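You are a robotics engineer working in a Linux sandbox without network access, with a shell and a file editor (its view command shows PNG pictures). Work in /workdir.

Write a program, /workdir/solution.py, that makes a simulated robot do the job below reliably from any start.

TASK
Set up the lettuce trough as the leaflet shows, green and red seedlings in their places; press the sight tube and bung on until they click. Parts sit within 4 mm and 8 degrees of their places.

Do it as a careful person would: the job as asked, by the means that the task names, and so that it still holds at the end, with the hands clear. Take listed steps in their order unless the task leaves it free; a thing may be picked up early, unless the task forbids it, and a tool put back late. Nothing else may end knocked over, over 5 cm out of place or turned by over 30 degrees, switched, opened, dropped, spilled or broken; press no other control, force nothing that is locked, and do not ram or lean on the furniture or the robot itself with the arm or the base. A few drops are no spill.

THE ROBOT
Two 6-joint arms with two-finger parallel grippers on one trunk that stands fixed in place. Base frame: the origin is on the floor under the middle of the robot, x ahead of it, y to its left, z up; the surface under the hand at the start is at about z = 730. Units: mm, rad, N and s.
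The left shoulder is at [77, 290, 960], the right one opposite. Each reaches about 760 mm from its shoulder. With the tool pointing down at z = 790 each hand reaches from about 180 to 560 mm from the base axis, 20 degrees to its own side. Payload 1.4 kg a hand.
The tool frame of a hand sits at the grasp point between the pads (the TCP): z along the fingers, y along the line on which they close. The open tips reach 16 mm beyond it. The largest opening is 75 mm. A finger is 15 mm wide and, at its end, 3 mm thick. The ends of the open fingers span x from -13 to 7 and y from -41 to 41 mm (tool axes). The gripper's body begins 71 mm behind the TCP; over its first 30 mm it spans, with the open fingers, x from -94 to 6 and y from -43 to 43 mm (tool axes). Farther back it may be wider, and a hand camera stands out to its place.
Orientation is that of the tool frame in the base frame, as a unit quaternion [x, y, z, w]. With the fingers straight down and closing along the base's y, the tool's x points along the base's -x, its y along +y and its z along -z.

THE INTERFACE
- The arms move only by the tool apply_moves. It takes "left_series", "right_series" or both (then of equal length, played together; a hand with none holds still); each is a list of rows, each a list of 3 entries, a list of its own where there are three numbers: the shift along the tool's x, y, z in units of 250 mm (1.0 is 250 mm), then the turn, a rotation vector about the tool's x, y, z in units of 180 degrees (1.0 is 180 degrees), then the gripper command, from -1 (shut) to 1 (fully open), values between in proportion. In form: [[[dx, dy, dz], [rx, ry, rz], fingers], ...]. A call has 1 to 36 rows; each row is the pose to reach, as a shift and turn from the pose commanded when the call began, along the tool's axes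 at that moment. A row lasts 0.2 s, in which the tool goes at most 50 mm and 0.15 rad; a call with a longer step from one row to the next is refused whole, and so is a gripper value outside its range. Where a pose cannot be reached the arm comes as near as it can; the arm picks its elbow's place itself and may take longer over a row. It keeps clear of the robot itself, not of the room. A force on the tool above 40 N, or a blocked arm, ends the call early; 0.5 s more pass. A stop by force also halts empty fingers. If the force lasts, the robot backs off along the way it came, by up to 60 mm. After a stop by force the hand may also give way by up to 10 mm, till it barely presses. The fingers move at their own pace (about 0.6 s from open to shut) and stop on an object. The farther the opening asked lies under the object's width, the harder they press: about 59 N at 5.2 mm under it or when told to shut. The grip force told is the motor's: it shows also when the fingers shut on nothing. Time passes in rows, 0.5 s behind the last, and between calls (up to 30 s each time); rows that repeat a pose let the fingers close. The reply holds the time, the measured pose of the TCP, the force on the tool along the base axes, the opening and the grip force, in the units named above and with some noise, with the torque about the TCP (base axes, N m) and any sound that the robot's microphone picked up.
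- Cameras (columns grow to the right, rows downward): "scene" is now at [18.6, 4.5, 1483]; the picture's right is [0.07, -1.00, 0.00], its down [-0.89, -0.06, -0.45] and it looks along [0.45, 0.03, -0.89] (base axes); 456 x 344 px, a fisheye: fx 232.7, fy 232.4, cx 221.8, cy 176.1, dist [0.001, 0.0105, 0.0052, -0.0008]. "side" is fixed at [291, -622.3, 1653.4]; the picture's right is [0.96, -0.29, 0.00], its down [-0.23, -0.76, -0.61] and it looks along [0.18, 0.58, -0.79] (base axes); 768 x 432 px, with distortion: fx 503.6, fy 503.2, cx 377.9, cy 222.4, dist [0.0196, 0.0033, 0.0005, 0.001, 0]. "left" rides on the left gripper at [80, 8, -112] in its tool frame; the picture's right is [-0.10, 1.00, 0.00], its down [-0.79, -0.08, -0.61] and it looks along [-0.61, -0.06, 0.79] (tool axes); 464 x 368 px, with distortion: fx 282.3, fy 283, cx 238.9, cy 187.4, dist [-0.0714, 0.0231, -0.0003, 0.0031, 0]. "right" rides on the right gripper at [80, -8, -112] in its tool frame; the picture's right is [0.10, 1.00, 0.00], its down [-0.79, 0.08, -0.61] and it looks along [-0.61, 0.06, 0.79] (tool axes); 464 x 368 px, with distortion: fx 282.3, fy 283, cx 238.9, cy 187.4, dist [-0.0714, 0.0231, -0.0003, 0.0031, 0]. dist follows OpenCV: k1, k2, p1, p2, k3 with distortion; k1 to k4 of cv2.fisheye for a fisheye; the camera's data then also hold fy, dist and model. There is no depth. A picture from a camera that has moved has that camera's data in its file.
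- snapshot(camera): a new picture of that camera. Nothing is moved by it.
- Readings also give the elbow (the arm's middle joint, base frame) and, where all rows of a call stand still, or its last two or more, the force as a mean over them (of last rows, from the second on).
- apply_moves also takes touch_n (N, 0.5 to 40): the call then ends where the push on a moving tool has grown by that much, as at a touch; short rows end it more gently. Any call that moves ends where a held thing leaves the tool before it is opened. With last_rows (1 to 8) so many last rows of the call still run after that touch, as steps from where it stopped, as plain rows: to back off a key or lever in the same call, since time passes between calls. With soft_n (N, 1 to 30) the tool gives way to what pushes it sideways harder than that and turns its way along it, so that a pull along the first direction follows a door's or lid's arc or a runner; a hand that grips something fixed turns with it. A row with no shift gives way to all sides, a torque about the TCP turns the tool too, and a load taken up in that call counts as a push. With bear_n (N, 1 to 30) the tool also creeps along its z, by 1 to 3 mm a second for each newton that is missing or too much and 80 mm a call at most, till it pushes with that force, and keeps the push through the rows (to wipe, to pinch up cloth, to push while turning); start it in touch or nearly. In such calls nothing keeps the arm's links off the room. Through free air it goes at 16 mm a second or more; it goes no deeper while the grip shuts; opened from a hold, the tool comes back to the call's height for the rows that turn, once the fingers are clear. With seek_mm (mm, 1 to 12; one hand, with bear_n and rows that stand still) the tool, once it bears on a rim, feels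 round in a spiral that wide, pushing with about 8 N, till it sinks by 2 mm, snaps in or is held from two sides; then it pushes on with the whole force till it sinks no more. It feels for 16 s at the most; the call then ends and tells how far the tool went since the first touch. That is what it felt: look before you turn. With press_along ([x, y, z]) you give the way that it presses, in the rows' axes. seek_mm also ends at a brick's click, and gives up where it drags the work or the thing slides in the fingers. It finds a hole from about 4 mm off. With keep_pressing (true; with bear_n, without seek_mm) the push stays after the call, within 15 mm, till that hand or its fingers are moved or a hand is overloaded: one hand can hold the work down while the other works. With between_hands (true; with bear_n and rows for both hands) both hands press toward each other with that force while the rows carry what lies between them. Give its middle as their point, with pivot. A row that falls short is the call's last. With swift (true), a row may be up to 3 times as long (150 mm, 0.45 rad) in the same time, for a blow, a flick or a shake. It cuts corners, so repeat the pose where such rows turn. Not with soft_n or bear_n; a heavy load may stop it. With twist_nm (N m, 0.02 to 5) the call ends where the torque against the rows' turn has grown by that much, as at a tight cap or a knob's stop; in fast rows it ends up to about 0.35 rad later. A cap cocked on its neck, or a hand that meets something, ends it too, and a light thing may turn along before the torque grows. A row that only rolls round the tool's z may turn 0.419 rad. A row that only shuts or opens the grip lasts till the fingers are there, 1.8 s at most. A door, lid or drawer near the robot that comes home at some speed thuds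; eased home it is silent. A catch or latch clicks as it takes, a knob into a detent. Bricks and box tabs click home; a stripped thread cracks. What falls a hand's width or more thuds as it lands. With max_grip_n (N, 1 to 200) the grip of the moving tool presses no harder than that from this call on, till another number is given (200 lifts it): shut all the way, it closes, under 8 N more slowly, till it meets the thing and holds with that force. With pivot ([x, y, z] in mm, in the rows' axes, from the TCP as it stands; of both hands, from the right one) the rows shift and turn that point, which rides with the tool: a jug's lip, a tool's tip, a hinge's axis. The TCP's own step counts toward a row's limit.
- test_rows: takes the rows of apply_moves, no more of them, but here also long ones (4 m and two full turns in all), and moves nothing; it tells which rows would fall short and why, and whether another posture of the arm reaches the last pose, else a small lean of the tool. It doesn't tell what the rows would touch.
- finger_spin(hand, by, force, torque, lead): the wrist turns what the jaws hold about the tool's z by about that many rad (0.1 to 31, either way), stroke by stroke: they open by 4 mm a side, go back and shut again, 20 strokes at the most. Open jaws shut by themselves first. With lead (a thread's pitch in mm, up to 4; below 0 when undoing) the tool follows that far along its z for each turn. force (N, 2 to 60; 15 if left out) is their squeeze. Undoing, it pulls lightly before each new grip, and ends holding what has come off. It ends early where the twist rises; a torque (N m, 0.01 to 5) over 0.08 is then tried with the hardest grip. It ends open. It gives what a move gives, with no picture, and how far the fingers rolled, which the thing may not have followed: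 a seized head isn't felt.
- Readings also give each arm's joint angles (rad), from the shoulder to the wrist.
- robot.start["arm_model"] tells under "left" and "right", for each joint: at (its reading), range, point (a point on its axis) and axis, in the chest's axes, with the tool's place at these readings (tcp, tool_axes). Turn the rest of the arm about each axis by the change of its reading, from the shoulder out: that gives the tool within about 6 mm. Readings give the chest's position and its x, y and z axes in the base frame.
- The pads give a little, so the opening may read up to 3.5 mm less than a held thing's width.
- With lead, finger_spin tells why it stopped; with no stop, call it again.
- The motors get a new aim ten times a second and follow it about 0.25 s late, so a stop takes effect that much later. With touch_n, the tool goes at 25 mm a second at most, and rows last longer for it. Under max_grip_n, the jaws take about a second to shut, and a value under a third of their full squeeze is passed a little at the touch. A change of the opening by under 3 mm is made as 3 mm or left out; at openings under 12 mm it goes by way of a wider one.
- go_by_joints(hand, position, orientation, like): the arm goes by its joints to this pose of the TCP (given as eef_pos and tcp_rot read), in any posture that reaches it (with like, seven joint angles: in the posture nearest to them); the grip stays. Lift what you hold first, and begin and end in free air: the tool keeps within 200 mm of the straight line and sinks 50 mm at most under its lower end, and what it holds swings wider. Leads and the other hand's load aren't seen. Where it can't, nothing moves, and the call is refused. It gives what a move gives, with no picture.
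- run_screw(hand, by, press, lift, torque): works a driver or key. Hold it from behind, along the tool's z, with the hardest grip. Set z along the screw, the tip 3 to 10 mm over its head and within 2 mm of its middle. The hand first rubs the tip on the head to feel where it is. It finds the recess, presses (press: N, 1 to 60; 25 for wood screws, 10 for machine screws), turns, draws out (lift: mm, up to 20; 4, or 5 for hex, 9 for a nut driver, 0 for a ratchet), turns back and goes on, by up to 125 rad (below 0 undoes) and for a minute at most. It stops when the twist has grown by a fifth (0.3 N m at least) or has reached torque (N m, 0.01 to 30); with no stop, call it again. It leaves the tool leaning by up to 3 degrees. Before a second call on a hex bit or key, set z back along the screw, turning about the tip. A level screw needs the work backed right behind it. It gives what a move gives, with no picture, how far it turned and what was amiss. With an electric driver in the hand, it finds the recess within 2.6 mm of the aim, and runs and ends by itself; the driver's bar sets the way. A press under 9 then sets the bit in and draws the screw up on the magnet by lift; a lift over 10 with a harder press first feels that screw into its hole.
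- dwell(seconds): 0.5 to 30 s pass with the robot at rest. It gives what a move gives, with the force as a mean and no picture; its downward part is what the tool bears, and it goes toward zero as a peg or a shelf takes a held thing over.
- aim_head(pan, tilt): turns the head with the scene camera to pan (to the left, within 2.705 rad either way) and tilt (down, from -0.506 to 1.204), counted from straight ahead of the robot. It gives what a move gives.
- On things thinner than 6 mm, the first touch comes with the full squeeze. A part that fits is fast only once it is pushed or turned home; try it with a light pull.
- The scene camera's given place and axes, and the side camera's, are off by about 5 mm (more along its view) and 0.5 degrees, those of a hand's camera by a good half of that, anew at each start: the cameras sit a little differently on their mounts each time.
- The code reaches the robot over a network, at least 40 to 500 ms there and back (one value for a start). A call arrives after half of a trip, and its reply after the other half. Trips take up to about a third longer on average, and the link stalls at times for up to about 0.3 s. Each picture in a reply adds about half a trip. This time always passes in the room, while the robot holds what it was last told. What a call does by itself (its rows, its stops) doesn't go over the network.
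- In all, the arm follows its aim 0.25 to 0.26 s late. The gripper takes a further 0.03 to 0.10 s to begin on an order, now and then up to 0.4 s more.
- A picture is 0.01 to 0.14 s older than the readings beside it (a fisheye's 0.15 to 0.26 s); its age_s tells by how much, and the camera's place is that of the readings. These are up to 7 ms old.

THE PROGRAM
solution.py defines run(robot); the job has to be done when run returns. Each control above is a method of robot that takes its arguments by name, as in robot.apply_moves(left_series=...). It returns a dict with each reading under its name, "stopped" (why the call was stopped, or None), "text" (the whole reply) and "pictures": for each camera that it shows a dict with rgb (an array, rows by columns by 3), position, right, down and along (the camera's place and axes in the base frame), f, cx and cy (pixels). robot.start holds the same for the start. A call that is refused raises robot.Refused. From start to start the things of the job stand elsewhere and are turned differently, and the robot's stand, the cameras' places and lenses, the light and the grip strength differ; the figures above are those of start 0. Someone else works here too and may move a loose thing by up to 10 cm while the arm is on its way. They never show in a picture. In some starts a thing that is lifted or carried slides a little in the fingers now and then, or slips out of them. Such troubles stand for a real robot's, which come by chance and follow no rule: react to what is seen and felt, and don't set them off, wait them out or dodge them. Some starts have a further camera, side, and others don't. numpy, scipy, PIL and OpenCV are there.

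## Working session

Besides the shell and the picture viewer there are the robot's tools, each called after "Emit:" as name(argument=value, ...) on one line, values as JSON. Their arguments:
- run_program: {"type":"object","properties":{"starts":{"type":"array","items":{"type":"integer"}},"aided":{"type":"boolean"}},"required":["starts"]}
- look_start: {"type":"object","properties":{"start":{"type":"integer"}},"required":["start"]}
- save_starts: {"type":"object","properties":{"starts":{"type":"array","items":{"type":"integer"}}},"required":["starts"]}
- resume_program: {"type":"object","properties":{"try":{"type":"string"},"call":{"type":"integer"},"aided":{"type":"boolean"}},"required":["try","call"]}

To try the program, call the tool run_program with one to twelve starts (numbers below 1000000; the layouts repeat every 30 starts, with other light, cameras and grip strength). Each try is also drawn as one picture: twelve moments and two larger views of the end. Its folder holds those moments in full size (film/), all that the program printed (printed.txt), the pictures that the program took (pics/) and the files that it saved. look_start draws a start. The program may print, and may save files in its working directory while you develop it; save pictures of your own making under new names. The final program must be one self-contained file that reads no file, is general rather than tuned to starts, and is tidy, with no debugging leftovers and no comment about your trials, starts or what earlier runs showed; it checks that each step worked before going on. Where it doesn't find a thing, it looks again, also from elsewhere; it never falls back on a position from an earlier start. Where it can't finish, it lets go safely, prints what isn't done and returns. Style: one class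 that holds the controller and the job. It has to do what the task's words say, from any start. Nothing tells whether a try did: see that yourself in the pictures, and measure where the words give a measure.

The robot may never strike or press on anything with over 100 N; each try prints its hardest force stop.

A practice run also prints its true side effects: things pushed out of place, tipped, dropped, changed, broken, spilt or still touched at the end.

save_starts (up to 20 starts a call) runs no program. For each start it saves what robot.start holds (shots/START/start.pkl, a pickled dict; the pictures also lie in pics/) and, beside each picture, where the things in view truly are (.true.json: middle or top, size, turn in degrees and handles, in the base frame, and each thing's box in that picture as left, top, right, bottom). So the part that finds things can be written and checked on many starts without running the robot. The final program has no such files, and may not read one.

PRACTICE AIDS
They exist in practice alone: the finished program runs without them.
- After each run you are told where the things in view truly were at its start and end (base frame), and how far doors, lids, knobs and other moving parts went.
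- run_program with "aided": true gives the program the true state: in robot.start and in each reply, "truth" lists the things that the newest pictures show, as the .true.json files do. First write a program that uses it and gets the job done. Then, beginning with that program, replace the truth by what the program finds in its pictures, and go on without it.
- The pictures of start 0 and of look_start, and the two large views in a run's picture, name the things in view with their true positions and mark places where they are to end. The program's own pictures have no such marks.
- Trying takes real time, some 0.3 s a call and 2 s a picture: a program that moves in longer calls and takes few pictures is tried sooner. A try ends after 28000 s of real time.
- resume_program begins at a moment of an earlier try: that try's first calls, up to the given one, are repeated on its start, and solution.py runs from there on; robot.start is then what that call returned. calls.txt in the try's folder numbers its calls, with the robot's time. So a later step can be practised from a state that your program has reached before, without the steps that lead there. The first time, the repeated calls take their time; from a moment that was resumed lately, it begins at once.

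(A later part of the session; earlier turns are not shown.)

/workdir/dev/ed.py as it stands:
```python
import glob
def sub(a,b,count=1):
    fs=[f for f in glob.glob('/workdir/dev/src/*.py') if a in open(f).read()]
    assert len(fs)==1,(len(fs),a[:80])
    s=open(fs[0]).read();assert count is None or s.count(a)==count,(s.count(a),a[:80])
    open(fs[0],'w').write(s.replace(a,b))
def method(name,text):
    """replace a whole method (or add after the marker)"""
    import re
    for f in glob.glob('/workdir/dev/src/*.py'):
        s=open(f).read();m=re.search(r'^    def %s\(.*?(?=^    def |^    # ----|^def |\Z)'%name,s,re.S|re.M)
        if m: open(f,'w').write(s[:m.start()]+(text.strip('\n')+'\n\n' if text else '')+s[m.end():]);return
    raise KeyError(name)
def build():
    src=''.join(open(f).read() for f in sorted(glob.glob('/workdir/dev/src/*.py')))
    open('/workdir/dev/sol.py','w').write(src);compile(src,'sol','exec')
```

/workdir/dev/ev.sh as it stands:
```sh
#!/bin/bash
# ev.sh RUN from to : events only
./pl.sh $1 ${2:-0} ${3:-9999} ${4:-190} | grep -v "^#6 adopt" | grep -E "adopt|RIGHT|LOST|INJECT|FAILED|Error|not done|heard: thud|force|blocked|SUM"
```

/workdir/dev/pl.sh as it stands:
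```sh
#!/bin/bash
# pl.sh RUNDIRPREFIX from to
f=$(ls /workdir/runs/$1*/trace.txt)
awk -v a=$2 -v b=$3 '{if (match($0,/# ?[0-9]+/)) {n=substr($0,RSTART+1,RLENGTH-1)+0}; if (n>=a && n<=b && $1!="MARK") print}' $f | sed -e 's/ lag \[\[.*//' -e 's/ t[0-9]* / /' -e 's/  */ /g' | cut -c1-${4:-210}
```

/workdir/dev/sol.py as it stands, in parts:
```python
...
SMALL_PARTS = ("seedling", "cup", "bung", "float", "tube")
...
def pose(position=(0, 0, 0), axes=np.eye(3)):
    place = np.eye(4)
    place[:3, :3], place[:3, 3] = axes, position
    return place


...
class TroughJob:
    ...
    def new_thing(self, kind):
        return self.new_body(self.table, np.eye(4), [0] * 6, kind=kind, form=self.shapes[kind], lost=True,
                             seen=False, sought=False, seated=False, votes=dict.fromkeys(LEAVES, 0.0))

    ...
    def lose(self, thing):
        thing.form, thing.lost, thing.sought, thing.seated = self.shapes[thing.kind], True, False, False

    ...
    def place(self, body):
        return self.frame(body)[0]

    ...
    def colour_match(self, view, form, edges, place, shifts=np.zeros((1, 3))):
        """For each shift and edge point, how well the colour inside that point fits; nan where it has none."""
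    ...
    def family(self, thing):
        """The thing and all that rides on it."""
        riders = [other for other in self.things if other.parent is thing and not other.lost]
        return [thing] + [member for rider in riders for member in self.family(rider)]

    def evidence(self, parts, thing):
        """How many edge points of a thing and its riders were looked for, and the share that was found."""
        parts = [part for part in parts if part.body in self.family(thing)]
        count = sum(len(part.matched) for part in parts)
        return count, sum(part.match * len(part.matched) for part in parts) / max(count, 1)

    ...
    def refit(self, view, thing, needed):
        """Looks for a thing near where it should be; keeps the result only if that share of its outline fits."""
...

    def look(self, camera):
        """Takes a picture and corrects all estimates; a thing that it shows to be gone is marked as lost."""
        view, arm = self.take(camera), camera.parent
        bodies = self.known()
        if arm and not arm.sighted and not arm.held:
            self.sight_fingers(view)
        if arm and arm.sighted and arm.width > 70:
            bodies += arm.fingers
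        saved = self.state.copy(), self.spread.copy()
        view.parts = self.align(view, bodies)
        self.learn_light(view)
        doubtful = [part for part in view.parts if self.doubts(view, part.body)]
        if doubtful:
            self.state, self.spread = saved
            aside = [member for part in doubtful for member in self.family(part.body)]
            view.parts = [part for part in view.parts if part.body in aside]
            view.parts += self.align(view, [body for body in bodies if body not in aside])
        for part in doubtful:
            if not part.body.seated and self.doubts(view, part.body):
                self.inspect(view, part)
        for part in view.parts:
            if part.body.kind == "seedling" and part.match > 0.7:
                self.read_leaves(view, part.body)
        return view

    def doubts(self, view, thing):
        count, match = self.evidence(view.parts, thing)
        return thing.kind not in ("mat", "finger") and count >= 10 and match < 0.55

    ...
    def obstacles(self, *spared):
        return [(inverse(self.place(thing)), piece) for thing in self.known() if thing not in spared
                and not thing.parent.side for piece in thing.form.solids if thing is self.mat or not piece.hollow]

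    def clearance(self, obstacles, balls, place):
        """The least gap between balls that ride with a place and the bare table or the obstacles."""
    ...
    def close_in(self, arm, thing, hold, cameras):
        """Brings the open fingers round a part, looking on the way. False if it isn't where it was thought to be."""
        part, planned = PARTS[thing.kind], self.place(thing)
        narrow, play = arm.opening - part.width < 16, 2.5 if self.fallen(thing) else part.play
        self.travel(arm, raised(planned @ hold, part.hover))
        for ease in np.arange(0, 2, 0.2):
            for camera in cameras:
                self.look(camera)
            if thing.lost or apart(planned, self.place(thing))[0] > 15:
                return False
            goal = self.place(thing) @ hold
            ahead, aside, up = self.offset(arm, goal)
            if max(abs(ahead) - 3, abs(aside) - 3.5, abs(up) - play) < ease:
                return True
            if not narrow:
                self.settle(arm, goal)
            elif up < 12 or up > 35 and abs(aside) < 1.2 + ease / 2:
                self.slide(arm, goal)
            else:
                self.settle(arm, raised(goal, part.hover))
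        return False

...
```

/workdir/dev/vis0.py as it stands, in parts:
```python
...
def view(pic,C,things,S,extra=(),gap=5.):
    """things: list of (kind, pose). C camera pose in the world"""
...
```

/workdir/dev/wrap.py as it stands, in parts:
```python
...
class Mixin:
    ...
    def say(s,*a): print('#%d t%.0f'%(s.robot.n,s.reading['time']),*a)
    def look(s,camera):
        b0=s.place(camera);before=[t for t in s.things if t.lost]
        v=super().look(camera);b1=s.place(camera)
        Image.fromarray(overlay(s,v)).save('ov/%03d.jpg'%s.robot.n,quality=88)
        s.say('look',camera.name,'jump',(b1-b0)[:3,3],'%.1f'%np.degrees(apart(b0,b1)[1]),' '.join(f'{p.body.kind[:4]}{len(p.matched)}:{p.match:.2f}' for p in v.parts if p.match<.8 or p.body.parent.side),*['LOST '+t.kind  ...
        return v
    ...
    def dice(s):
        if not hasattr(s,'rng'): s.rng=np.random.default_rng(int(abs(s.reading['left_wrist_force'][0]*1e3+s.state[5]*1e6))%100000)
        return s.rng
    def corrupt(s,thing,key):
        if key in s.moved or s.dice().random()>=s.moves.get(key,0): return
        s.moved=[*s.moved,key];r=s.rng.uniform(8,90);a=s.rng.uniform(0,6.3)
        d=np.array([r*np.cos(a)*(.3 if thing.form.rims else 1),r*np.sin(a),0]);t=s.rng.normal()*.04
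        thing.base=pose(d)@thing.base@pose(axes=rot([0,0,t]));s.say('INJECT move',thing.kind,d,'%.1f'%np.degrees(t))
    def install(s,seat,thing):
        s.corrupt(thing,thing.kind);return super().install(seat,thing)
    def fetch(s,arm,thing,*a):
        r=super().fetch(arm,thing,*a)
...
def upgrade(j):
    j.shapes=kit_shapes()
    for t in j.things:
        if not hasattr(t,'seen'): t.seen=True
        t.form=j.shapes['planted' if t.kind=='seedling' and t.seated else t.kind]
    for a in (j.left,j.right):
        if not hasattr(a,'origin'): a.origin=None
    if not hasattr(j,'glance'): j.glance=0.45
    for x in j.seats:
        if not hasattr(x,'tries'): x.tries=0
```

```bash
cd /workdir/dev; ./pl.sh 049_start24 33 65 | grep -E "look|finger|TEXT" | cut -c1-150 | head -24; echo; ./pl.sh 049_start24 83 100 | grep look | cut -c1-150; echo; ./pl.sh 049_start24 336 345 | grep look | cut -c1-150; echo;  ./pl.sh 049_start28 83 95 | grep look | cut -c1-150
```

```text
#33 look right jump [-0.5 -0.4 -0.3] 0.2 | float true [ 31. -119. 48.] tilt 0 err [-0.8 0.6 -0. ] lean 0.2
#37 look scene jump [ 0.6 -0.4 0.1] 0.0 lid34:0.23 mat86:0.57 | lid true [173. 56. 16.] tilt 0 err [-11.1 -47.1 0.5] lean 0.0
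#37 look right jump [-0.3 0.7 0.5] 0.1 lid84:0.25 trou117:0.71 cup4:0.75 fing53:0.68 fing67:0.81 | lid true [173. 56. 16.] tilt 0 err [-11.1 -47.1 0.5
#39 look scene jump [ 0.2 -0.1 -0. ] 0.0 lid33:0.24 mat86:0.61 | lid true [173. 56. 16.] tilt 0 err [-11. -47.2 0.5] lean 0.0
#39 look left jump [-0. -0.8 -1.5] 0.2 lid151:0.25 fing67:0.88 fing65:0.92 | lid true [173. 56. 16.] tilt 0 err [-11. -47.2 0.5] lean 0.0
#42 look scene jump [ 0.1 -0. -0. ] 0.0 lid27:0.15 cup10:0.70 | lid true [177. 56. 16.] tilt 0 err [-15. -47.2 0.5] lean 0.0
#42 look right jump [-0.3 -0. -0.1] 0.1 lid47:0.13 trou111:0.63 cup4:0.75 fing53:0.75 fing67:0.85 | lid true [177. 56. 16.] tilt 0 err [-15. -47.2 0.5
#43 look left jump [ 0.9 -0.3 -0.2] 0.1 | lid true [177. 56. 16.] tilt 0 err [-15. -47.2 0.5] lean 0.0
#46 look scene jump [ 0.1 0.2 -0. ] 0.0 lid27:0.19 cup10:0.70 | lid true [177. 56. 16.] tilt 0 err [-15. -47.2 0.5] lean 0.0
#46 look right jump [-0.4 -0.1 -0.1] 0.1 lid47:0.12 trou111:0.68 cup4:0.75 fing53:0.77 fing67:0.87 | lid true [177. 56. 16.] tilt 0 err [-15. -47.2 0.
#47 look left jump [ 1.2 -0.3 0.1] 0.1 | lid true [177. 56. 16.] tilt 0 err [-15. -47.2 0.5] lean 0.0
#50 look scene jump [ 0. -0.1 -0. ] 0.0 lid27:0.10 cup10:0.70 | lid true [177. 56. 16.] tilt 0 err [-15. -47.2 0.5] lean 0.0
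#50 look right jump [-0.4 0. -0.1] 0.1 lid46:0.14 trou111:0.69 cup4:0.75 fing53:0.77 fing67:0.87 | lid true [177. 56. 16.] tilt 0 err [-15. -47.2 0.5]
#51 look left jump [1.4 0.2 0.1] 0.1 | lid true [177. 56. 16.] tilt 0 err [-15. -47.2 0.5] lean 0.0
#54 look scene jump [ 0.1 -0.1 0. ] 0.0 lid27:0.12 cup10:0.70 | lid true [177. 56. 16.] tilt 0 err [-15. -47.2 0.5] lean 0.0
#54 look right jump [-0.5 0. -0.1] 0.1 lid47:0.18 trou110:0.70 cup4:0.50 fing53:0.75 fing67:0.87 | lid true [177. 56. 16.] tilt 0 err [-15. -47.2 0.5]
#55 look left jump [ 1.5 0.5 -0.1] 0.1 | lid true [177. 56. 16.] tilt 0 err [-15. -47.2 0.5] lean 0.0
#58 look scene jump [0.1 0. 0. ] 0.0 lid27:0.19 | lid true [178. 56. 16.] tilt 0 err [-16. -47.2 0.5] lean 0.0
#58 look right jump [-0.4 -0.1 -0. ] 0.1 lid46:0.15 trou110:0.70 cup4:0.25 fing53:0.74 fing67:0.87 | lid true [178. 56. 16.] tilt 0 err [-16. -47.2 0.
#59 look left jump [1.5 0.4 0.2] 0.1 | lid true [178. 56. 16.] tilt 0 err [-16. -47.2 0.5] lean 0.0
#62 look scene jump [ 0.2 -0.1 0.1] 0.0 lid27:0.05 | lid true [178. 56. 16.] tilt 0 err [-16. -47.2 0.5] lean 0.0
#62 look right jump [-0.4 -0.1 -0.1] 0.1 lid46:0.14 trou110:0.72 cup4:0.25 fing53:0.74 fing67:0.87 | lid true [178. 56. 16.] tilt 0 err [-16. -47.2 0.
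#63 look left jump [ 1.4 -0.1 0.3] 0.1 | lid true [178. 56. 16.] tilt 0 err [-16. -47.2 0.5] lean 0.0
#64 fingers (0, 200) w 0.0 f 43.2

#83 look left jump [ 1. 0.1 -0.5] 0.1 | lid true [177. 56. 41.] tilt 0 err [ 1.2 0.5 -0.2] lean 0.5
#86 look scene jump [ 0.1 -0.1 -0. ] 0.0 lid68:1.00 | lid true [-19. 26. 118.] tilt 0 err [ 6.1 -29.9 0.5] lean 0.2
#86 look right jump [-0.1 0.4 -0.1] 0.1 trou85:0.25 floa14:0.07 lid168:0.96 fing52:0.83 fing67:0.61 | lid true [-19. 26. 118.] tilt 0 err [ 6.1 -29.9 
#87 look left jump [ 2.2 -0.6 0.5] 0.4 trou6:0.00 lid174:0.95 | lid true [-19. 26. 118.] tilt 0 err [ 7. -30. 0.4] lean 0.3
#90 look scene jump [0.2 0. 0. ] 0.0 lid68:0.96 | lid true [ -5. 28. 114.] tilt 1 err [ 5.1 -31.4 0.1] lean 0.4
#90 look right jump [-0.3 0.4 0.3] 0.1 trou83:0.28 floa13:0.08 lid168:0.93 fing35:0.94 fing67:0.64 | lid true [ -5. 28. 114.] tilt 1 err [ 5.1 -31.4 0
#92 look scene jump [ 0.1 0. -0. ] 0.0 lid68:0.96 | lid true [ -5. 28. 114.] tilt 1 err [ 5.4 -31.3 -0.5] lean 0.4
#92 look left jump [ 0.5 0.2 -0.4] 0.1 trou20:0.15 floa10:0.10 lid173:0.95 | lid true [ -5. 28. 114.] tilt 1 err [ 5.4 -31.3 -0.5] lean 0.4
#95 look scene jump [ 0.1 -0. 0. ] 0.0 lid69:1.00 | lid true [ -6. 30. 112.] tilt 0 err [ 5.1 -30.8 0.8] lean 0.3
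#95 look right jump [-0.2 0.5 0.2] 0.1 trou84:0.25 floa13:0.08 lid170:0.93 fing35:0.91 fing67:0.63 | lid true [ -6. 30. 112.] tilt 0 err [ 5.1 -30.8 0
#97 look scene jump [ 0.1 -0. 0. ] 0.0 lid69:1.00 | lid true [ -6. 30. 113.] tilt 0 err [ 5.5 -31. -0.4] lean 0.3
#97 look left jump [ 0.5 -0.2 -0.2] 0.1 trou19:0.00 floa9:0.11 lid173:0.95 | lid true [ -6. 30. 113.] tilt 0 err [ 5.5 -31. -0.4] lean 0.3
#100 look scene jump [ 0.1 -0. 0. ] 0.0 lid62:0.97 | lid true [ 5. 24. 94.] tilt 4 err [ 4.5 -32. 0.5] lean 3.7
#100 look right jump [-0.2 0.5 -0.3] 0.1 trou77:0.21 lid172:0.97 fing34:0.74 fing67:0.72 | lid true [ 5. 24. 94.] tilt 4 err [ 4.5 -32. 0.5] lean 3.7

#336 look left jump [0.3 0.2 0.2] 0.1 trou43:0.42 cup53:0.84 | cup true [-24. 233. 55.] tilt 0 err [ 2.4 1. -0.6] lean 1.1
#338 look left jump [ 0.3 -0.5 -0.1] 0.5 lid160:0.38 seed17:0.29 tube10:0.40 floa7:0.00 cup53:0.70 seed5:0.60 | cup true [ 39. 27. 103.] tilt 2 err [ 
#340 look left jump [ 0.6 -0.2 0.2] 0.1 lid135:0.34 seed10:0.20 tube10:0.30 floa9:0.00 cup23:0.81 | cup true [41. 28. 71.] tilt 0 err [ 3.3 -77.2 0.9]
#343 look left jump [ 1.2 -0.3 -0.6] 0.1 lid139:0.34 seed17:0.29 tube10:0.40 floa7:0.00 seed4:0.50 | cup true [45. 29. 59.] tilt 0 err [ -0.5 -77.8 1.

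#83 look left jump [ 0.6 -0.2 -0.4] 0.2 cup40:0.92 | cup true [-32. 229. 53.] tilt 0 err [ 0.7 -1.4 -0.4] lean 0.8
#85 look left jump [ 0.1 0.5 -0.3] 0.5 lid164:0.20 floa8:0.00 cup54:0.82 | cup true [ 22. -74. 97.] tilt 3 err [19.1 30.1 -0.6] lean 1.6
#87 look left jump [ 0.4 -0.2 -0.1] 0.0 lid166:0.14 floa7:0.00 cup55:0.84 | cup true [ 26. -77. 95.] tilt 2 err [18.7 31.2 0.3] lean 0.8
#89 look left jump [ 1.8 -0.1 0.6] 0.2 lid149:0.11 floa9:0.22 cup36:0.97 | cup true [ 34. -84. 94.] tilt 0 err [21.5 29.4 0.2] lean 0.6
#91 look left jump [ 0.9 -0.4 0.2] 0.2 lid159:0.17 floa8:0.00 cup54:0.96 | cup true [ 23. -77. 102.] tilt 1 err [20. 30.6 0.5] lean 1.1
#93 look left jump [ 1.2 -0.7 0. ] 0.1 lid151:0.08 floa9:0.22 cup38:0.92 | cup true [ 30. -82. 94.] tilt 0 err [20.8 30.5 -0.3] lean 2.0
#95 look left jump [ 0.8 0.7 -0.4] 0.3 lid158:0.09 floa8:0.12 cup54:0.95 | cup true [ 25. -78. 103.] tilt 2 err [19.4 30.9 -0.7] lean 0.3
```

```bash
cd /workdir/dev; for s in 29 30 31 32 ; do echo == $s; ./ev.sh 049_start$s 24 | cut -c1-125 | head -20; done; ./pl.sh 049_start28 65 72 | grep -E "look|fing" | cut -c1-150
```

```text
== 29
#24 adopt tube [ 641.8 -257.2 737.3] lean 0 head -0 True ev 20 0.95 votes 0.00 0.00 TRUE tilt 0 err [14.8 15.8 -2.2]
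#40 INJECT move lid [ 3.4 -1.7 0. ] 2.5
#73 INJECT move cup [23.5 60. 0. ] 5.1
#80 ==== END 2 FAILED
#84 look left jump [0.9 1.1 1.1] 0.3 cup33:0.18 trou31:0.00 fing61:1.00 fing63:0.86 LOST cup 
#84 adopt cup [469.8 290.7 738.4] lean 0 head -0 True ev 39 1.00 votes 0.00 0.00 TRUE tilt 0 err [ 8.8 14.7 -0.6]
#84 adopt cup [447.1 357.3 755.9] lean 77 head 105 False
#84 adopt cup [449.5 357.2 755.9] lean 77 head 120 False
#88 adopt cup [430.5 361.2 755.9] lean 77 head 60 False
#95 INJECT move trough [-15.5 -29.6 0. ] -3.1
#188 ==== END 2 FAILED
#194 ==== END 2 FAILED
#198 adopt cup [442. 376.9 738.7] lean 0 head -0 True ev 36 1.00 votes 0.00 0.00 TRUE tilt 0 err [ 7. 13.9 -0.3]
#198 adopt cup [404.9 310.7 756.3] lean 78 head -13 True ev 40 0.88 votes 0.00 0.00 TRUE tilt 78 err [ 7.9 14. 0.9]
SUM lid 1.0/0 float1 2.0/0 cup6 281.1/78 red3 346.4/0 green3 353.1/0 tube1 239.6/0
== 30
#35 INJECT move lid [-12.3 8. 0. ] -3.2
#52 INJECT move trough [-20. 28.1 0. ] -2.9
#79 INJECT move cup [-76.1 -29.3 0. ] 0.5
#82 look left jump [ 1.2 -0.8 0.2] 0.5 cup64:0.12 trou57:0.53 mat58:0.63 cup14:0.57 fing53:0.83 fing61:0.85 LOST cup 
#82 ==== END 2 FAILED
#86 adopt cup [470.4 268.9 739.1] lean 0 head -0 True ev 39 0.96 votes 0.00 0.00 TRUE tilt 0 err [5.4 3.9 0.1]
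#94 INJECT move trough [-1.5 79.6 0. ] -1.6
 # 114 TEXT ['heard: thud', 'stopped in row 10 (left hand): the held thing left the tool; the commanded pose is now the measu
#116 ==== END 3 FAILED
SUM lid 1.4/0 float1 1.8/0 cup6 280.4/78 red3 347.4/0 green3 355.0/0 tube1 242.9/0
== 31
#30 INJECT move trough [22.6 34. 0. ] -0.5
#42 INJECT move lid [ 3.5 88.6 0. ] 0.6
#46 look scene jump [0.6 0.2 0.2] 0.0 lid54:0.39 trou85:0.77 floa16:0.75 LOST lid 
#46 look right jump [ 0.8 0.2 -0.6] 0.1 lid66:0.36 fing55:0.85 fing65:0.98 LOST lid 
#48 ==== END 1 FAILED
#52 adopt lid [655.2 30.7 735.7] lean 0 head -0 True ev 104 0.96 votes 0.00 0.00 TRUE tilt 0 err [ 3.2 -0.3 -2.8]
#88 INJECT move cup [-44.5 19.6 0. ] -0.3
#95 ==== END 2 FAILED
#99 adopt cup [458.9 267.1 738.9] lean 0 head -0 True ev 36 1.00 votes 0.00 0.00 TRUE tilt 0 err [ 2.9 0.1 -0.1]
#106 INJECT move trough [ 4.8 -11.3 0. ] -0.4
SUM lid 1.4/0 float1 1.4/0 cup6 280.3/0 red3 346.4/0 green3 354.6/0 tube1 241.0/0
== 32
#27 adopt float [ 647.2 -187.4 736.4] lean 0 head -0 True ev 37 1.00 votes 0.00 0.00 TRUE tilt 0 err [ 9.2 4.6 -2.6]
#43 INJECT move lid [ 3.5 26.9 0. ] -0.6
#47 ==== END 1 FAILED
#77 INJECT move cup [-35.8 5.3 0. ] -1.2
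#84 ==== END 2 FAILED
#88 adopt cup [465.4 283.7 738.2] lean 0 head -0 True ev 37 0.95 votes 0.00 0.00 TRUE tilt 0 err [ 7.4 4.7 -0.8]
#97 INJECT move trough [ -0.8 -14.5 0. ] -5.9
SUM lid 1.0/0 float1 2.0/0 cup6 279.2/83 red3 347.2/0 green3 354.4/0 tube1 242.1/0
#65 look left jump [ 0.9 0.3 -0.3] 0.2 fing66:0.88 fing62:1.00 | lid true [-1. 1. 77.] tilt 0 err [ 0.9 -0.1 1.2] lean 0.2
#68 look left jump [3.3 0.6 2.4] 0.7 cup11:0.27 trou27:0.07 fing60:1.00 fing62:0.94 | cup true [-23. 310. 22.] tilt 0 err [ 24.4 -14.8 0.5] lean 0.0
#70 look left jump [ 0.2 0.3 -0.7] 0.2 mat24:0.62 cup5:0.00 fing38:1.00 fing60:0.87 trou21:0.52 | cup true [-23. 310. 22.] tilt 0 err [ 25.6 -19. 0.5]
#71 fingers (0, 10) w 0.0 f 0.0
#72 fingers (74,) w 73.5 f 0.0
```

```bash
cd /workdir/dev; ./pl.sh 049_start32 97 230 | grep -E "look|fing|END|TEXT" | cut -c1-150 | (head -4; echo ...; tail -28)
```

```text
#97 look left jump [-0.3 -0.1 0.7] 0.2 mat28:0.75 cup35:0.93 trou40:0.33 | cup true [-18.8 238.4 51. ] tilt 0 err [-0.4 -0. -0.8] lean 1.6
#99 look left jump [0.2 0.5 1.5] 0.4 lid146:0.12 floa8:0.12 cup53:0.81 | cup true [ 39.9 -65.7 112. ] tilt 1 err [ 7.3 19.8 0. ] lean 0.5
#101 look left jump [ 0.4 -0.6 0.7] 0.2 lid162:0.12 floa7:0.00 cup53:0.77 | cup true [ 36.8 -66.7 96. ] tilt 1 err [ 7.6 19.4 0.4] lean 0.5
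#103 look left jump [ 0.6 -0.7 1. ] 0.3 lid140:0.18 mat26:0.77 floa8:0.12 cup33:0.71 | cup true [ 43.8 -71.8 94. ] tilt 0 err [11.5 18.3 -6. ] lean 2.
...
#163 look left jump [ 0.9 0.2 -0.5] 0.3 cup43:0.23 mat51:0.76 fing49:1.00 fing52:0.96 | cup true [-17.6 309.4 22. ] tilt 0 err [-33.3 11.5 0.5] lean 0
#165 look left jump [ 0.3 -0.2 0.3] 0.1 cup30:0.23 mat52:0.65 fing30:1.00 fing40:0.97 | cup true [-17.6 309.4 22. ] tilt 0 err [-33.3 11.5 0.5] lean 0
#166 fingers (0, 10) w 49.0 f 9.5
#168 look left jump [0.2 0.1 0.3] 0.0 cup43:0.21 cup34:0.87 | cup true [-18.6 309.4 52. ] tilt 0 err [-33.1 10.8 0.3] lean 0.4
#170 look left jump [1.1 0.2 0.4] 0.2 lid146:0.11 cup32:0.44 floa6:0.00 cup55:0.79 tube12:0.67 | cup true [ 46.2 12.2 109. ] tilt 0 err [-0.8 19.5 -0.
#172 look left jump [ 0.9 -0.3 0.7] 0.1 lid140:0.18 cup26:0.54 floa6:0.00 cup41:0.98 | cup true [50.2 10.1 94. ] tilt 0 err [ 2. 18.5 -0.9] lean 0.0
#174 look left jump [ 0.7 -0.6 0.2] 0.1 lid147:0.26 cup28:0.29 floa6:0.17 cup55:0.98 tube9:0.67 | cup true [ 44.2 13.2 102. ] tilt 0 err [ 1. 18.4 -1.
#176 look left jump [ 1. -0.7 0.7] 0.1 lid139:0.15 cup28:0.57 floa7:0.00 cup33:0.70 tube6:0.50 | cup true [50.2 10.1 94. ] tilt 0 err [ 3.6 17.9 -6.7]
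#178 look left jump [ 0.6 -0.4 -0.3] 0.1 lid148:0.18 cup28:0.29 floa6:0.17 tube11:0.73 cup52:0.93 | cup true [ 41.3 15.3 109. ] tilt 2 err [ 3.3 16.8 
#180 look left jump [ 0.8 -0.6 0.8] 0.2 lid153:0.23 cup26:0.50 floa7:0.14 cup37:0.95 | cup true [47.2 11.2 94. ] tilt 0 err [ 3.1 18.8 -1.3] lean 0.9
#182 look left jump [ 0.3 -0.7 0.2] 0.1 lid158:0.22 cup26:0.42 floa6:0.17 cup54:0.93 | cup true [ 41.3 14.3 102. ] tilt 1 err [ 2.9 17.9 -1.7] lean 0.
#184 look left jump [1.5 0. 0.3] 0.2 lid140:0.26 cup26:0.31 mat34:0.79 floa7:0.29 cup37:0.82 | cup true [48.2 11.2 94. ] tilt 0 err [ 3.6 17.9 -1.7] l
#186 look left jump [ 0.8 -0. 0.6] 0.1 lid141:0.22 cup26:0.46 floa6:0.17 cup52:0.80 | cup true [ 42.3 14.3 105. ] tilt 1 err [ 3.3 17.7 -1.6] lean 0.1
#188 look left jump [ 0.8 -0.5 1. ] 0.2 lid125:0.17 cup25:0.44 mat36:0.69 floa7:0.14 cup36:0.87 | cup true [48.2 10.2 97. ] tilt 11 err [ 3.5 18.8 -4.
#190 look left jump [ 0.1 -0.6 0.5] 0.2 lid139:0.27 cup25:0.40 floa7:0.14 cup53:0.58 | cup true [ 41.2 13.3 105. ] tilt 7 err [ 2.7 18.3 -4.4] lean 0.
#192 look left jump [ 1.3 -0.1 0.9] 0.2 lid115:0.27 cup25:0.52 mat44:0.75 floa7:0.43 cup35:0.84 | cup true [47.2 10.2 99. ] tilt 22 err [ 5.7 17.7 -11
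#194 look left jump [-0.2 -0.4 0.1] 0.3 lid122:0.27 cup21:0.67 mat16:0.44 floa7:0.14 cup52:0.77 tube4:0.75 | cup true [ 37.3 14.4 111. ] tilt 14 err [
#196 look left jump [ 2. -0.5 1.9] 0.2 lid106:0.20 cup14:0.57 floa7:0.57 cup28:0.56 | cup true [43.2 11.2 99. ] tilt 25 err [ 9.6 16.3 -13. ] lean 2.2
#199 look left jump [ 0.5 -0.3 0.5] 0.3 lid114:0.21 cup51:0.38 cup25:0.64 mat26:0.62 | cup true [ 35.3 15.4 118. ] tilt 28 err [ 9. 16.3 -13.9] lean 0
#201 look left jump [ 1.1 -0.2 0.9] 0.1 lid98:0.21 cup13:0.46 cup26:0.71 | cup true [39.3 15.3 98. ] tilt 36 err [ 10.6 16.3 -17. ] lean 1.1
#203 look left jump [ 0.6 -0.4 0.7] 0.2 lid97:0.20 cup49:0.42 cup25:0.44 mat20:0.40 | cup true [ 35.2 12.4 120. ] tilt 37 err [ 10.4 16.4 -17.2] lean 
#205 look left jump [ 0.9 -0.3 0.9] 0.1 lid100:0.28 cup12:0.25 cup25:0.58 | cup true [36.2 12.4 99. ] tilt 44 err [ 12.6 16. -19.4] lean 1.1
#207 look left jump [ 0.8 -0.7 0.9] 0.2 lid92:0.28 cup47:0.37 cup24:0.38 mat12:0.25 | cup true [ 31.3 14.5 119. ] tilt 45 err [ 11.6 15.7 -18.9] lean 
#209 look left jump [ 1.2 -0.4 0.9] 0.2 lid105:0.20 cup25:0.54 cup12:0.33 | cup true [33.3 14.4 98. ] tilt 49 err [ 12.2 15. -20.5] lean 0.2
#210 fingers (63, 10) w 62.8 f 0.2
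#212 look left jump [1. 0. 0.6] 0.1 lid83:0.30 cup33:0.42 cup26:0.23 mat48:0.79 | cup true [43.5 30.2 59. ] tilt 0 err [0.4 1. 1.6] lean 0.1
#214 look left jump [-0.2 -0.1 1.5] 0.2 fing67:0.87 fing63:0.98 trou19:0.74 cup23:0.39 | cup true [43.5 30.2 59. ] tilt 0 err [0.6 1.5 1.6] lean 0.4
#214 ==== END 3 OK
```

```bash
cd /workdir/dev; cat > /tmp/e.py <<'E'
import sys;sys.path.insert(0,'/workdir/dev')
from ed import *
sub('''        doubtful = [part for part in view.parts if self.doubts(view, part.body)]
        if doubtful:
            self.state, self.spread = saved
            aside = [member for part in doubtful for member in self.family(part.body)]
''','''        doubtful = [body for body in bodies if self.doubts(view, body)]
        if doubtful:
            self.state, self.spread = saved
            aside = [member for thing in doubtful for member in self.family(thing)]
''')
sub('''        for part in doubtful:
            if not part.body.seated and self.doubts(view, part.body):
                self.inspect(view, part)
''','''        for thing in doubtful:
            if not thing.seated and self.doubts(view, thing):
                self.inspect(view, thing, thing is target)
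''')
sub('''    def look(self, camera):''','''    def look(self, camera, target=None):''')
method('inspect','''
    def inspect(self, view, thing, strict):
        """Follows up a thing whose outline fits badly. Unless strict, a small one is kept while its colour shows."""
        count, match = self.evidence(view.parts, thing)
        if self.refit(view, thing, max(match + 0.15, 0.6)) or thing.parent.side or match > thing.alarm:
            return
        if thing.kind in SMALL_PARTS and not strict:
            part = next(part for part in view.parts if part.body is thing)
            fits = np.nan_to_num(self.colour_match(view, thing.form, part.edges, self.place(thing))[0])
            if count < 20 or match > 0.35 or np.mean(part.matched | (fits > 0.4)) > 0.4:
                return
        if thing.kind in SMALL_PARTS or count >= 60:
            self.lose(thing)
            thing.alarm *= 0.85   # so that bad light can't raise the same alarm for ever
''')
sub('''seen=False, sought=False, seated=False, votes''','''seen=False, sought=False, seated=False, alarm=0.45, votes''')
sub('''            for camera in cameras:
                self.look(camera)
            if thing.lost or apart''','''            for camera in cameras:
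                self.look(camera, thing if ease == 0 else None)
            if thing.lost or apart''')
build()
s=open('/workdir/dev/wrap.py').read()
s=s.replace("def look(s,camera):","def look(s,camera,*a):").replace("v=super().look(camera);","v=super().look(camera,*a);")
s=s.replace("        if not hasattr(t,'seen'): t.seen=True\n","        if not hasattr(t,'seen'): t.seen=True\n        if not hasattr(t,'alarm'): t.alarm=.45\n")
s=s.replace("int(abs(s.reading['left_wrist_force'][0]*1e3+s.state[5]*1e6))%100000","int(abs(s.reading['left_wrist_force'][0]*1e3+s.state[8]*1e6))%100000")
s=s.replace('''        s.moved=[*s.moved,key];r=s.rng.uniform(8,90);a=s.rng.uniform(0,6.3)
        d=np.array([r*np.cos(a)*(.3 if thing.form.rims else 1),r*np.sin(a),0]);t=s.rng.normal()*.04
''','''        s.moved=[*s.moved,key]
        for _ in range(50):
            r=s.rng.uniform(8,90);a=s.rng.uniform(0,6.3)
            d=np.array([r*np.cos(a)*(.3 if thing.form.rims else 1),r*np.sin(a),0]);t=s.rng.normal()*.04
            if thing.form.rims or s.clearance(s.obstacles(thing,s.mat),np.array([[0,0,35,34.]]),pose(d)@s.place(thing))>0: break
''')
open('/workdir/dev/wrap.py','w').write(s)
E
python3 /tmp/e.py; grep -n "lose(" src/*.py
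```

```text
src/20_filter.py:56:    def lose(self, thing):
src/35_look.py:85:            self.lose(thing)
src/50_job.py:137:            self.lose(thing)
src/50_job.py:154:        self.lose(thing)
src/50_job.py:375:                    self.lose(thing)
src/50_job.py:397:                            self.lose(thing)
```

Emit:
run_program(starts=[24,28,29,30,33,32], aided=true)

```text
start 24: the program ran to its end; ended at 480 s after 197 calls; force stops 0; side effects: none; picture: runs/050_start24/film.png
truly, at the start (base frame, mm): lettuce trough middle [481.0, 40.0, 773.0], turned -90.0 degrees; level float middle [639.0, -195.0, 783.0], turned -90.0 degrees; trough lid middle [655.0, 40.0, 755.0], turned -90.0 degrees; net cup middle [458.0, 275.0, 761.0], turned -90.0 degrees; green lettuce seedling middle [459.0, -270.0, 777.0], turned -90.0 degrees; net cup middle [458.0, 350.0, 761.0], turned -90.0 degrees; red lettuce seedling middle [459.0, -195.0, 777.0], turned -40.0 degrees; net cup middle [458.0, 425.0, 761.0], turned -90.0 degrees; green lettuce seedling middle [539.0, -270.0, 777.0], turned 10.0 degrees; net cup middle [538.0, 275.0, 761.0], turned -90.0 degrees; red lettuce seedling middle [459.0, -345.0, 777.0], turned 60.0 degrees; net cup middle [538.0, 350.0, 761.0], turned -90.0 degrees; green lettuce seedling middle [539.0, -345.0, 777.0], turned 110.0 degrees; net cup middle [538.0, 425.0, 761.0], turned -90.0 degrees; red lettuce seedling middle [539.0, -195.0, 777.0], turned 160.0 degrees; sight tube middle [639.0, -270.0, 762.0], turned -90.0 degrees
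truly, at the end (base frame, mm): lettuce trough middle [480.0, 41.0, 773.0], turned -89.0 degrees; level float middle [510.0, -77.0, 787.0], turned -74.0 degrees; trough lid middle [480.0, 40.0, 816.0], turned -89.0 degrees; net cup middle [526.0, -8.0, 798.0], turned -143.0 degrees; green lettuce seedling middle [459.0, -270.0, 777.0], turned -90.0 degrees; net cup middle [525.0, 71.0, 798.0], turned -135.0 degrees; red lettuce seedling middle [459.0, -195.0, 777.0], turned -40.0 degrees; net cup middle [458.0, 425.0, 761.0], turned -90.0 degrees; green lettuce seedling middle [539.0, -270.0, 777.0], turned 10.0 degrees; net cup middle [538.0, 275.0, 761.0], turned -90.0 degrees; red lettuce seedling middle [459.0, -345.0, 777.0], turned 60.0 degrees; net cup middle [538.0, 350.0, 761.0], turned -90.0 degrees; green lettuce seedling middle [539.0, -345.0, 777.0], turned 110.0 degrees; net cup middle [538.0, 425.0, 761.0], turned -90.0 degrees; red lettuce seedling middle [539.0, -195.0, 777.0], turned 160.0 degrees; sight tube middle [639.0, -270.0, 762.0], turned -90.0 degrees
SUM lid 1.0/0 float1 2.1/0 cup6 281.3/0 red3 346.6/0 green3 353.8/0 tube1 241.6/0
 real 780 sim 480 calls 197

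start 28: the program ran to its end; ended at 473 s after 192 calls; force stops 0; side effects: none; picture: runs/050_start28/film.png
truly, at the start (base frame, mm): lettuce trough middle [488.0, 30.0, 773.0], turned -90.0 degrees; level float middle [645.0, -205.0, 783.0], turned -90.0 degrees; trough lid middle [662.0, 30.0, 755.0], turned -90.0 degrees; net cup middle [465.0, 265.0, 761.0], turned -90.0 degrees; green lettuce seedling middle [465.0, -280.0, 777.0], turned -90.0 degrees; net cup middle [465.0, 340.0, 761.0], turned -90.0 degrees; red lettuce seedling middle [465.0, -205.0, 777.0], turned -40.0 degrees; net cup middle [465.0, 415.0, 761.0], turned -90.0 degrees; green lettuce seedling middle [545.0, -280.0, 777.0], turned 10.0 degrees; net cup middle [545.0, 265.0, 761.0], turned -90.0 degrees; red lettuce seedling middle [465.0, -355.0, 777.0], turned 60.0 degrees; net cup middle [545.0, 340.0, 761.0], turned -90.0 degrees; green lettuce seedling middle [545.0, -355.0, 777.0], turned 110.0 degrees; net cup middle [545.0, 415.0, 761.0], turned -90.0 degrees; red lettuce seedling middle [545.0, -205.0, 777.0], turned 160.0 degrees; sight tube middle [645.0, -280.0, 762.0], turned -90.0 degrees
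truly, at the end (base frame, mm): lettuce trough middle [488.0, 30.0, 773.0], turned -90.0 degrees; level float middle [515.0, -87.0, 788.0], turned -83.0 degrees; trough lid middle [480.0, 31.0, 816.0], turned -90.0 degrees; net cup middle [524.0, -17.0, 798.0], turned -141.0 degrees; green lettuce seedling middle [465.0, -280.0, 777.0], turned -90.0 degrees; net cup middle [524.0, 61.0, 798.0], turned -135.0 degrees; red lettuce seedling middle [465.0, -205.0, 777.0], turned -40.0 degrees; net cup middle [465.0, 415.0, 761.0], turned -90.0 degrees; green lettuce seedling middle [545.0, -280.0, 777.0], turned 10.0 degrees; net cup middle [545.0, 265.0, 761.0], turned -90.0 degrees; red lettuce seedling middle [465.0, -355.0, 777.0], turned 60.0 degrees; net cup middle [545.0, 340.0, 761.0], turned -90.0 degrees; green lettuce seedling middle [545.0, -355.0, 777.0], turned 110.0 degrees; net cup middle [545.0, 415.0, 761.0], turned -90.0 degrees; red lettuce seedling middle [545.0, -205.0, 777.0], turned 160.0 degrees; sight tube middle [645.0, -280.0, 762.0], turned -90.0 degrees
SUM lid 8.1/0 float1 5.1/4 cup6 280.0/0 red3 345.6/0 green3 357.5/0 tube1 246.3/0
 real 726 sim 472 calls 192

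start 29: the program ran to its end; ended at 301 s after 128 calls; force stops 0; side effects: none; picture: runs/050_start29/film.png
truly, at the start (base frame, mm): lettuce trough middle [478.0, 41.0, 773.0], turned -91.0 degrees; level float middle [629.0, -198.0, 783.0], turned -91.0 degrees; trough lid middle [652.0, 36.0, 755.0], turned -91.0 degrees; net cup middle [461.0, 276.0, 761.0], turned -91.0 degrees; green lettuce seedling middle [447.0, -269.0, 777.0], turned -91.0 degrees; net cup middle [463.0, 351.0, 761.0], turned -91.0 degrees; red lettuce seedling middle [449.0, -194.0, 777.0], turned -41.0 degrees; net cup middle [465.0, 426.0, 761.0], turned -91.0 degrees; green lettuce seedling middle [527.0, -271.0, 777.0], turned 9.0 degrees; net cup middle [541.0, 274.0, 761.0], turned -91.0 degrees; red lettuce seedling middle [445.0, -344.0, 777.0], turned 59.0 degrees; net cup middle [543.0, 349.0, 761.0], turned -91.0 degrees; green lettuce seedling middle [525.0, -346.0, 777.0], turned 109.0 degrees; net cup middle [544.0, 424.0, 761.0], turned -91.0 degrees; red lettuce seedling middle [529.0, -196.0, 777.0], turned 159.0 degrees; sight tube middle [627.0, -273.0, 762.0], turned -91.0 degrees
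truly, at the end (base frame, mm): lettuce trough middle [477.0, 41.0, 773.0], turned -92.0 degrees; level float middle [504.0, -78.0, 787.0], turned -76.0 degrees; trough lid middle [478.0, 41.0, 816.0], turned -92.0 degrees; net cup middle [522.0, -7.0, 798.0], turned -135.0 degrees; green lettuce seedling middle [447.0, -269.0, 777.0], turned -91.0 degrees; net cup middle [524.0, 70.0, 798.0], turned -135.0 degrees; red lettuce seedling middle [449.0, -194.0, 777.0], turned -41.0 degrees; net cup middle [465.0, 426.0, 761.0], turned -91.0 degrees; green lettuce seedling middle [527.0, -271.0, 777.0], turned 9.0 degrees; net cup middle [541.0, 274.0, 761.0], turned -91.0 degrees; red lettuce seedling middle [445.0, -344.0, 777.0], turned 59.0 degrees; net cup middle [543.0, 349.0, 761.0], turned -91.0 degrees; green lettuce seedling middle [525.0, -346.0, 777.0], turned 109.0 degrees; net cup middle [544.0, 424.0, 761.0], turned -91.0 degrees; red lettuce seedling middle [529.0, -196.0, 777.0], turned 159.0 degrees; sight tube middle [627.0, -273.0, 762.0], turned -91.0 degrees
SUM lid 1.0/0 float1 0.1/0 cup6 279.7/0 red3 346.3/0 green3 355.3/0 tube1 241.6/0
 real 404 sim 301 calls 128

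start 30: the program ran to its end; ended at 354 s after 146 calls; force stops 0; side effects: none; picture: runs/050_start30/film.png
truly, at the start (base frame, mm): lettuce trough middle [488.0, 30.0, 773.0], turned -90.0 degrees; level float middle [645.0, -205.0, 783.0], turned -90.0 degrees; trough lid middle [662.0, 30.0, 755.0], turned -90.0 degrees; net cup middle [465.0, 265.0, 761.0], turned -90.0 degrees; green lettuce seedling middle [465.0, -280.0, 777.0], turned -90.0 degrees; net cup middle [465.0, 340.0, 761.0], turned -90.0 degrees; red lettuce seedling middle [465.0, -205.0, 777.0], turned -40.0 degrees; net cup middle [465.0, 415.0, 761.0], turned -90.0 degrees; green lettuce seedling middle [545.0, -280.0, 777.0], turned 10.0 degrees; net cup middle [545.0, 265.0, 761.0], turned -90.0 degrees; red lettuce seedling middle [465.0, -355.0, 777.0], turned 60.0 degrees; net cup middle [545.0, 340.0, 761.0], turned -90.0 degrees; green lettuce seedling middle [545.0, -355.0, 777.0], turned 110.0 degrees; net cup middle [545.0, 415.0, 761.0], turned -90.0 degrees; red lettuce seedling middle [545.0, -205.0, 777.0], turned 160.0 degrees; sight tube middle [645.0, -280.0, 762.0], turned -90.0 degrees
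truly, at the end (base frame, mm): lettuce trough middle [485.0, 30.0, 773.0], turned -89.0 degrees; level float middle [516.0, -88.0, 787.0], turned -75.0 degrees; trough lid middle [484.0, 31.0, 816.0], turned -89.0 degrees; net cup middle [529.0, -17.0, 798.0], turned -142.0 degrees; green lettuce seedling middle [465.0, -280.0, 777.0], turned -90.0 degrees; net cup middle [529.0, 61.0, 798.0], turned -132.0 degrees; red lettuce seedling middle [465.0, -205.0, 777.0], turned -40.0 degrees; net cup middle [465.0, 415.0, 761.0], turned -90.0 degrees; green lettuce seedling middle [545.0, -280.0, 777.0], turned 10.0 degrees; net cup middle [545.0, 265.0, 761.0], turned -90.0 degrees; red lettuce seedling middle [465.0, -355.0, 777.0], turned 60.0 degrees; net cup middle [545.0, 340.0, 761.0], turned -90.0 degrees; green lettuce seedling middle [545.0, -355.0, 777.0], turned 110.0 degrees; net cup middle [545.0, 415.0, 761.0], turned -90.0 degrees; red lettuce seedling middle [545.0, -205.0, 777.0], turned 160.0 degrees; sight tube middle [645.0, -280.0, 762.0], turned -90.0 degrees
SUM lid 1.4/0 float1 1.5/0 cup6 280.5/0 red3 347.2/0 green3 355.3/0 tube1 243.5/0
 real 560 sim 353 calls 146

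start 33: the program ran to its end; ended at 437 s after 205 calls; force stops 0; side effects: none; picture: runs/050_start33/film.png
truly, at the start (base frame, mm): lettuce trough middle [488.0, 30.0, 773.0], turned -90.0 degrees; level float middle [645.0, -205.0, 783.0], turned -90.0 degrees; trough lid middle [662.0, 30.0, 755.0], turned -90.0 degrees; net cup middle [465.0, 265.0, 761.0], turned -90.0 degrees; green lettuce seedling middle [465.0, -280.0, 777.0], turned -90.0 degrees; net cup middle [465.0, 340.0, 761.0], turned -90.0 degrees; red lettuce seedling middle [465.0, -205.0, 777.0], turned -40.0 degrees; net cup middle [465.0, 415.0, 761.0], turned -90.0 degrees; green lettuce seedling middle [545.0, -280.0, 777.0], turned 10.0 degrees; net cup middle [545.0, 265.0, 761.0], turned -90.0 degrees; red lettuce seedling middle [465.0, -355.0, 777.0], turned 60.0 degrees; net cup middle [545.0, 340.0, 761.0], turned -90.0 degrees; green lettuce seedling middle [545.0, -355.0, 777.0], turned 110.0 degrees; net cup middle [545.0, 415.0, 761.0], turned -90.0 degrees; red lettuce seedling middle [545.0, -205.0, 777.0], turned 160.0 degrees; sight tube middle [645.0, -280.0, 762.0], turned -90.0 degrees
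truly, at the end (base frame, mm): lettuce trough middle [488.0, 30.0, 773.0], turned -90.0 degrees; level float middle [518.0, -87.0, 787.0], turned -77.0 degrees; trough lid middle [404.0, 482.0, 752.0], turned 6.0 degrees; net cup middle [465.0, 265.0, 761.0], turned -90.0 degrees; green lettuce seedling middle [465.0, -280.0, 777.0], turned -90.0 degrees; net cup middle [465.0, 340.0, 761.0], turned -90.0 degrees; red lettuce seedling middle [465.0, -205.0, 777.0], turned -40.0 degrees; net cup middle [527.0, 337.0, 761.0], turned 24.0 degrees; green lettuce seedling middle [545.0, -280.0, 777.0], turned 10.0 degrees; net cup middle [545.0, 265.0, 761.0], turned -90.0 degrees; red lettuce seedling middle [465.0, -355.0, 777.0], turned 60.0 degrees; net cup middle [568.0, 329.0, 761.0], turned -78.0 degrees; green lettuce seedling middle [545.0, -355.0, 777.0], turned 110.0 degrees; net cup middle [645.0, 299.0, 764.0], turned 146.0 degrees; red lettuce seedling middle [545.0, -205.0, 777.0], turned 160.0 degrees; sight tube middle [645.0, -280.0, 762.0], turned -90.0 degrees
not done: lid, cup, cup
 SUM lid 464.2/3 float1 516.4/0 cup6 256.0/175 red3 832.4/0 green3 784.2/0 tube1 717.9/0
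 real 532 sim 433 calls 205

start 32: the program ran to its end; ended at 329 s after 136 calls; force stops 0; side effects: none; picture: runs/050_start32/film.png
truly, at the start (base frame, mm): lettuce trough middle [480.0, 43.0, 773.0], turned -90.0 degrees; level float middle [638.0, -192.0, 783.0], turned -90.0 degrees; trough lid middle [654.0, 43.0, 755.0], turned -90.0 degrees; net cup middle [456.0, 277.0, 761.0], turned -90.0 degrees; green lettuce seedling middle [458.0, -268.0, 777.0], turned -90.0 degrees; net cup middle [456.0, 352.0, 761.0], turned -90.0 degrees; red lettuce seedling middle [458.0, -193.0, 777.0], turned -40.0 degrees; net cup middle [456.0, 427.0, 761.0], turned -90.0 degrees; green lettuce seedling middle [538.0, -267.0, 777.0], turned 10.0 degrees; net cup middle [536.0, 278.0, 761.0], turned -90.0 degrees; red lettuce seedling middle [459.0, -343.0, 777.0], turned 60.0 degrees; net cup middle [536.0, 353.0, 761.0], turned -90.0 degrees; green lettuce seedling middle [539.0, -342.0, 777.0], turned 110.0 degrees; net cup middle [536.0, 428.0, 761.0], turned -90.0 degrees; red lettuce seedling middle [538.0, -192.0, 777.0], turned 160.0 degrees; sight tube middle [638.0, -267.0, 762.0], turned -90.0 degrees
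truly, at the end (base frame, mm): lettuce trough middle [480.0, 43.0, 773.0], turned -90.0 degrees; level float middle [512.0, -74.0, 787.0], turned -74.0 degrees; trough lid middle [480.0, 43.0, 816.0], turned -90.0 degrees; net cup middle [524.0, -4.0, 798.0], turned -142.0 degrees; green lettuce seedling middle [458.0, -268.0, 777.0], turned -90.0 degrees; net cup middle [524.0, 74.0, 798.0], turned -145.0 degrees; red lettuce seedling middle [458.0, -193.0, 777.0], turned -40.0 degrees; net cup middle [456.0, 427.0, 761.0], turned -90.0 degrees; green lettuce seedling middle [538.0, -267.0, 777.0], turned 10.0 degrees; net cup middle [536.0, 278.0, 761.0], turned -90.0 degrees; red lettuce seedling middle [459.0, -343.0, 777.0], turned 60.0 degrees; net cup middle [536.0, 353.0, 761.0], turned -90.0 degrees; green lettuce seedling middle [539.0, -342.0, 777.0], turned 110.0 degrees; net cup middle [536.0, 428.0, 761.0], turned -90.0 degrees; red lettuce seedling middle [538.0, -192.0, 777.0], turned 160.0 degrees; sight tube middle [638.0, -267.0, 762.0], turned -90.0 degrees
SUM lid 0.0/0 float1 2.2/0 cup6 279.7/0 red3 346.6/0 green3 354.8/0 tube1 241.7/0
 real 531 sim 329 calls 136
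```

```bash
cd /workdir/dev; for s in 33 28 ; do echo == $s; ./ev.sh 050_start$s 24 | cut -c1-140 | head -24; done; grep -n -E "trouble|stopped:" ../runs/050_start33/trace.txt | head
```

```text
== 33
#43 adopt float [ 666.2 -212.4 728. ] lean 0 head -0 True ev 38 0.85 votes 0.00 0.00 TRUE tilt 0 err [ 21.2 -7.4 -11. ]
#47 adopt tube [ 665.3 -288.3 728.1] lean 0 head -0 True ev 21 0.90 votes 0.00 0.00 TRUE tilt 0 err [ 20.3 -8.3 -11.4]
#63 INJECT move lid [ 20.9 -35.2 0. ] -1.7
#63 ==== END 1 FAILED no plan
#66 adopt lid [684.3 34. 731.3] lean 0 head 0 True ev 102 1.00 votes 0.00 0.00 TRUE tilt 0 err [22.3 4. -7.2]
#80 INJECT move trough [-14.9 -68.7 0. ] 0.1
#82 look right jump [-0.7 -0.3 1.7] 0.0 trou80:0.17 floa40:0.02 lid112:0.92 fing50:0.86 fing67:0.94 LOST trough 
#87 adopt trough [508.4 33.7 732.7] lean 0 head 0 True ev 119 0.87 votes 0.00 0.00 
 # 178 TEXT ['heard: thud, thud', 'stopped in row 3 (left hand): the held thing left the tool; the commanded pose is now the measured one']
#180 ==== END 1 FAILED
#183 look right jump [ 0.6 2.7 -1.2] 0.2 lid70:0.33 cup4:0.75 cup7:0.29 cup4:0.50 fing54:0.89 fing67:0.84 cup8:0.75 LOST lid 
#184 ==== END 1 FAILED
#192 adopt lid [485. 165. 737.9] lean 0 head -18 False
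#192 ==== END 1 FAILED no plan
#204 ==== END 1 FAILED no plan
not done: lid, cup, cup
SUM lid 464.2/3 float1 516.4/0 cup6 256.0/175 red3 832.4/0 green3 784.2/0 tube1 717.9/0
== 28
#25 look right jump [2.1 1.4 2.3] 0.2 floa51:0.03 trou15:0.60 LOST float 
#25 ==== END 0 FAILED
#29 adopt float [ 657.7 -197.5 727.8] lean 0 head -0 True ev 37 0.98 votes 0.00 0.00 TRUE tilt 0 err [ 12.7 7.5 -11.2]
#36 INJECT move trough [-15.9 -40.1 0. ] -2.5
#38 look right jump [-1.5 -2.2 -2.5] 0.5 trou100:0.09 floa44:0.98 lid52:0.77 LOST trough 
#41 adopt trough [498.5 36.4 732.6] lean 0 head 1 True ev 113 0.92 votes 0.00 0.00 
#50 INJECT move lid [ 0.5 84.6 0. ] -1.5
#56 look right jump [0.7 0. 0.1] 0.1 lid68:0.41 cup4:0.75 fing55:0.93 fing67:0.99 LOST lid 
#57 ==== END 1 FAILED
#61 adopt lid [673. 38.2 733.6] lean 0 head 0 True ev 101 1.00 votes 0.00 0.00 TRUE tilt 0 err [11. 8.2 -4.9]
#75 INJECT move trough [11.3 24. 0. ] 1.8
#77 look right jump [0.5 0.3 2.3] 0.1 trou84:0.03 floa11:0.09 lid159:0.96 fing38:0.84 fing67:0.99 LOST trough 
#82 adopt trough [498.2 36.6 736.4] lean 0 head 1 True ev 120 0.91 votes 0.00 0.00 
#153 INJECT move cup [-11.2 -0.8 0. ] 1.0
#162 INJECT move trough [ -7.1 -40.4 0. ] 2.8
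#164 look left jump [2.1 0.8 0.8] 0.4 floa8:0.50 lid162:0.24 cup55:0.73 LOST trough 
#167 adopt trough [490.2 38.1 739. ] lean 0 head 0 True ev 227 0.92 votes 0.00 0.00 
SUM lid 8.1/0 float1 5.1/4 cup6 280.0/0 red3 345.6/0 green3 357.5/0 tube1 246.3/0
```

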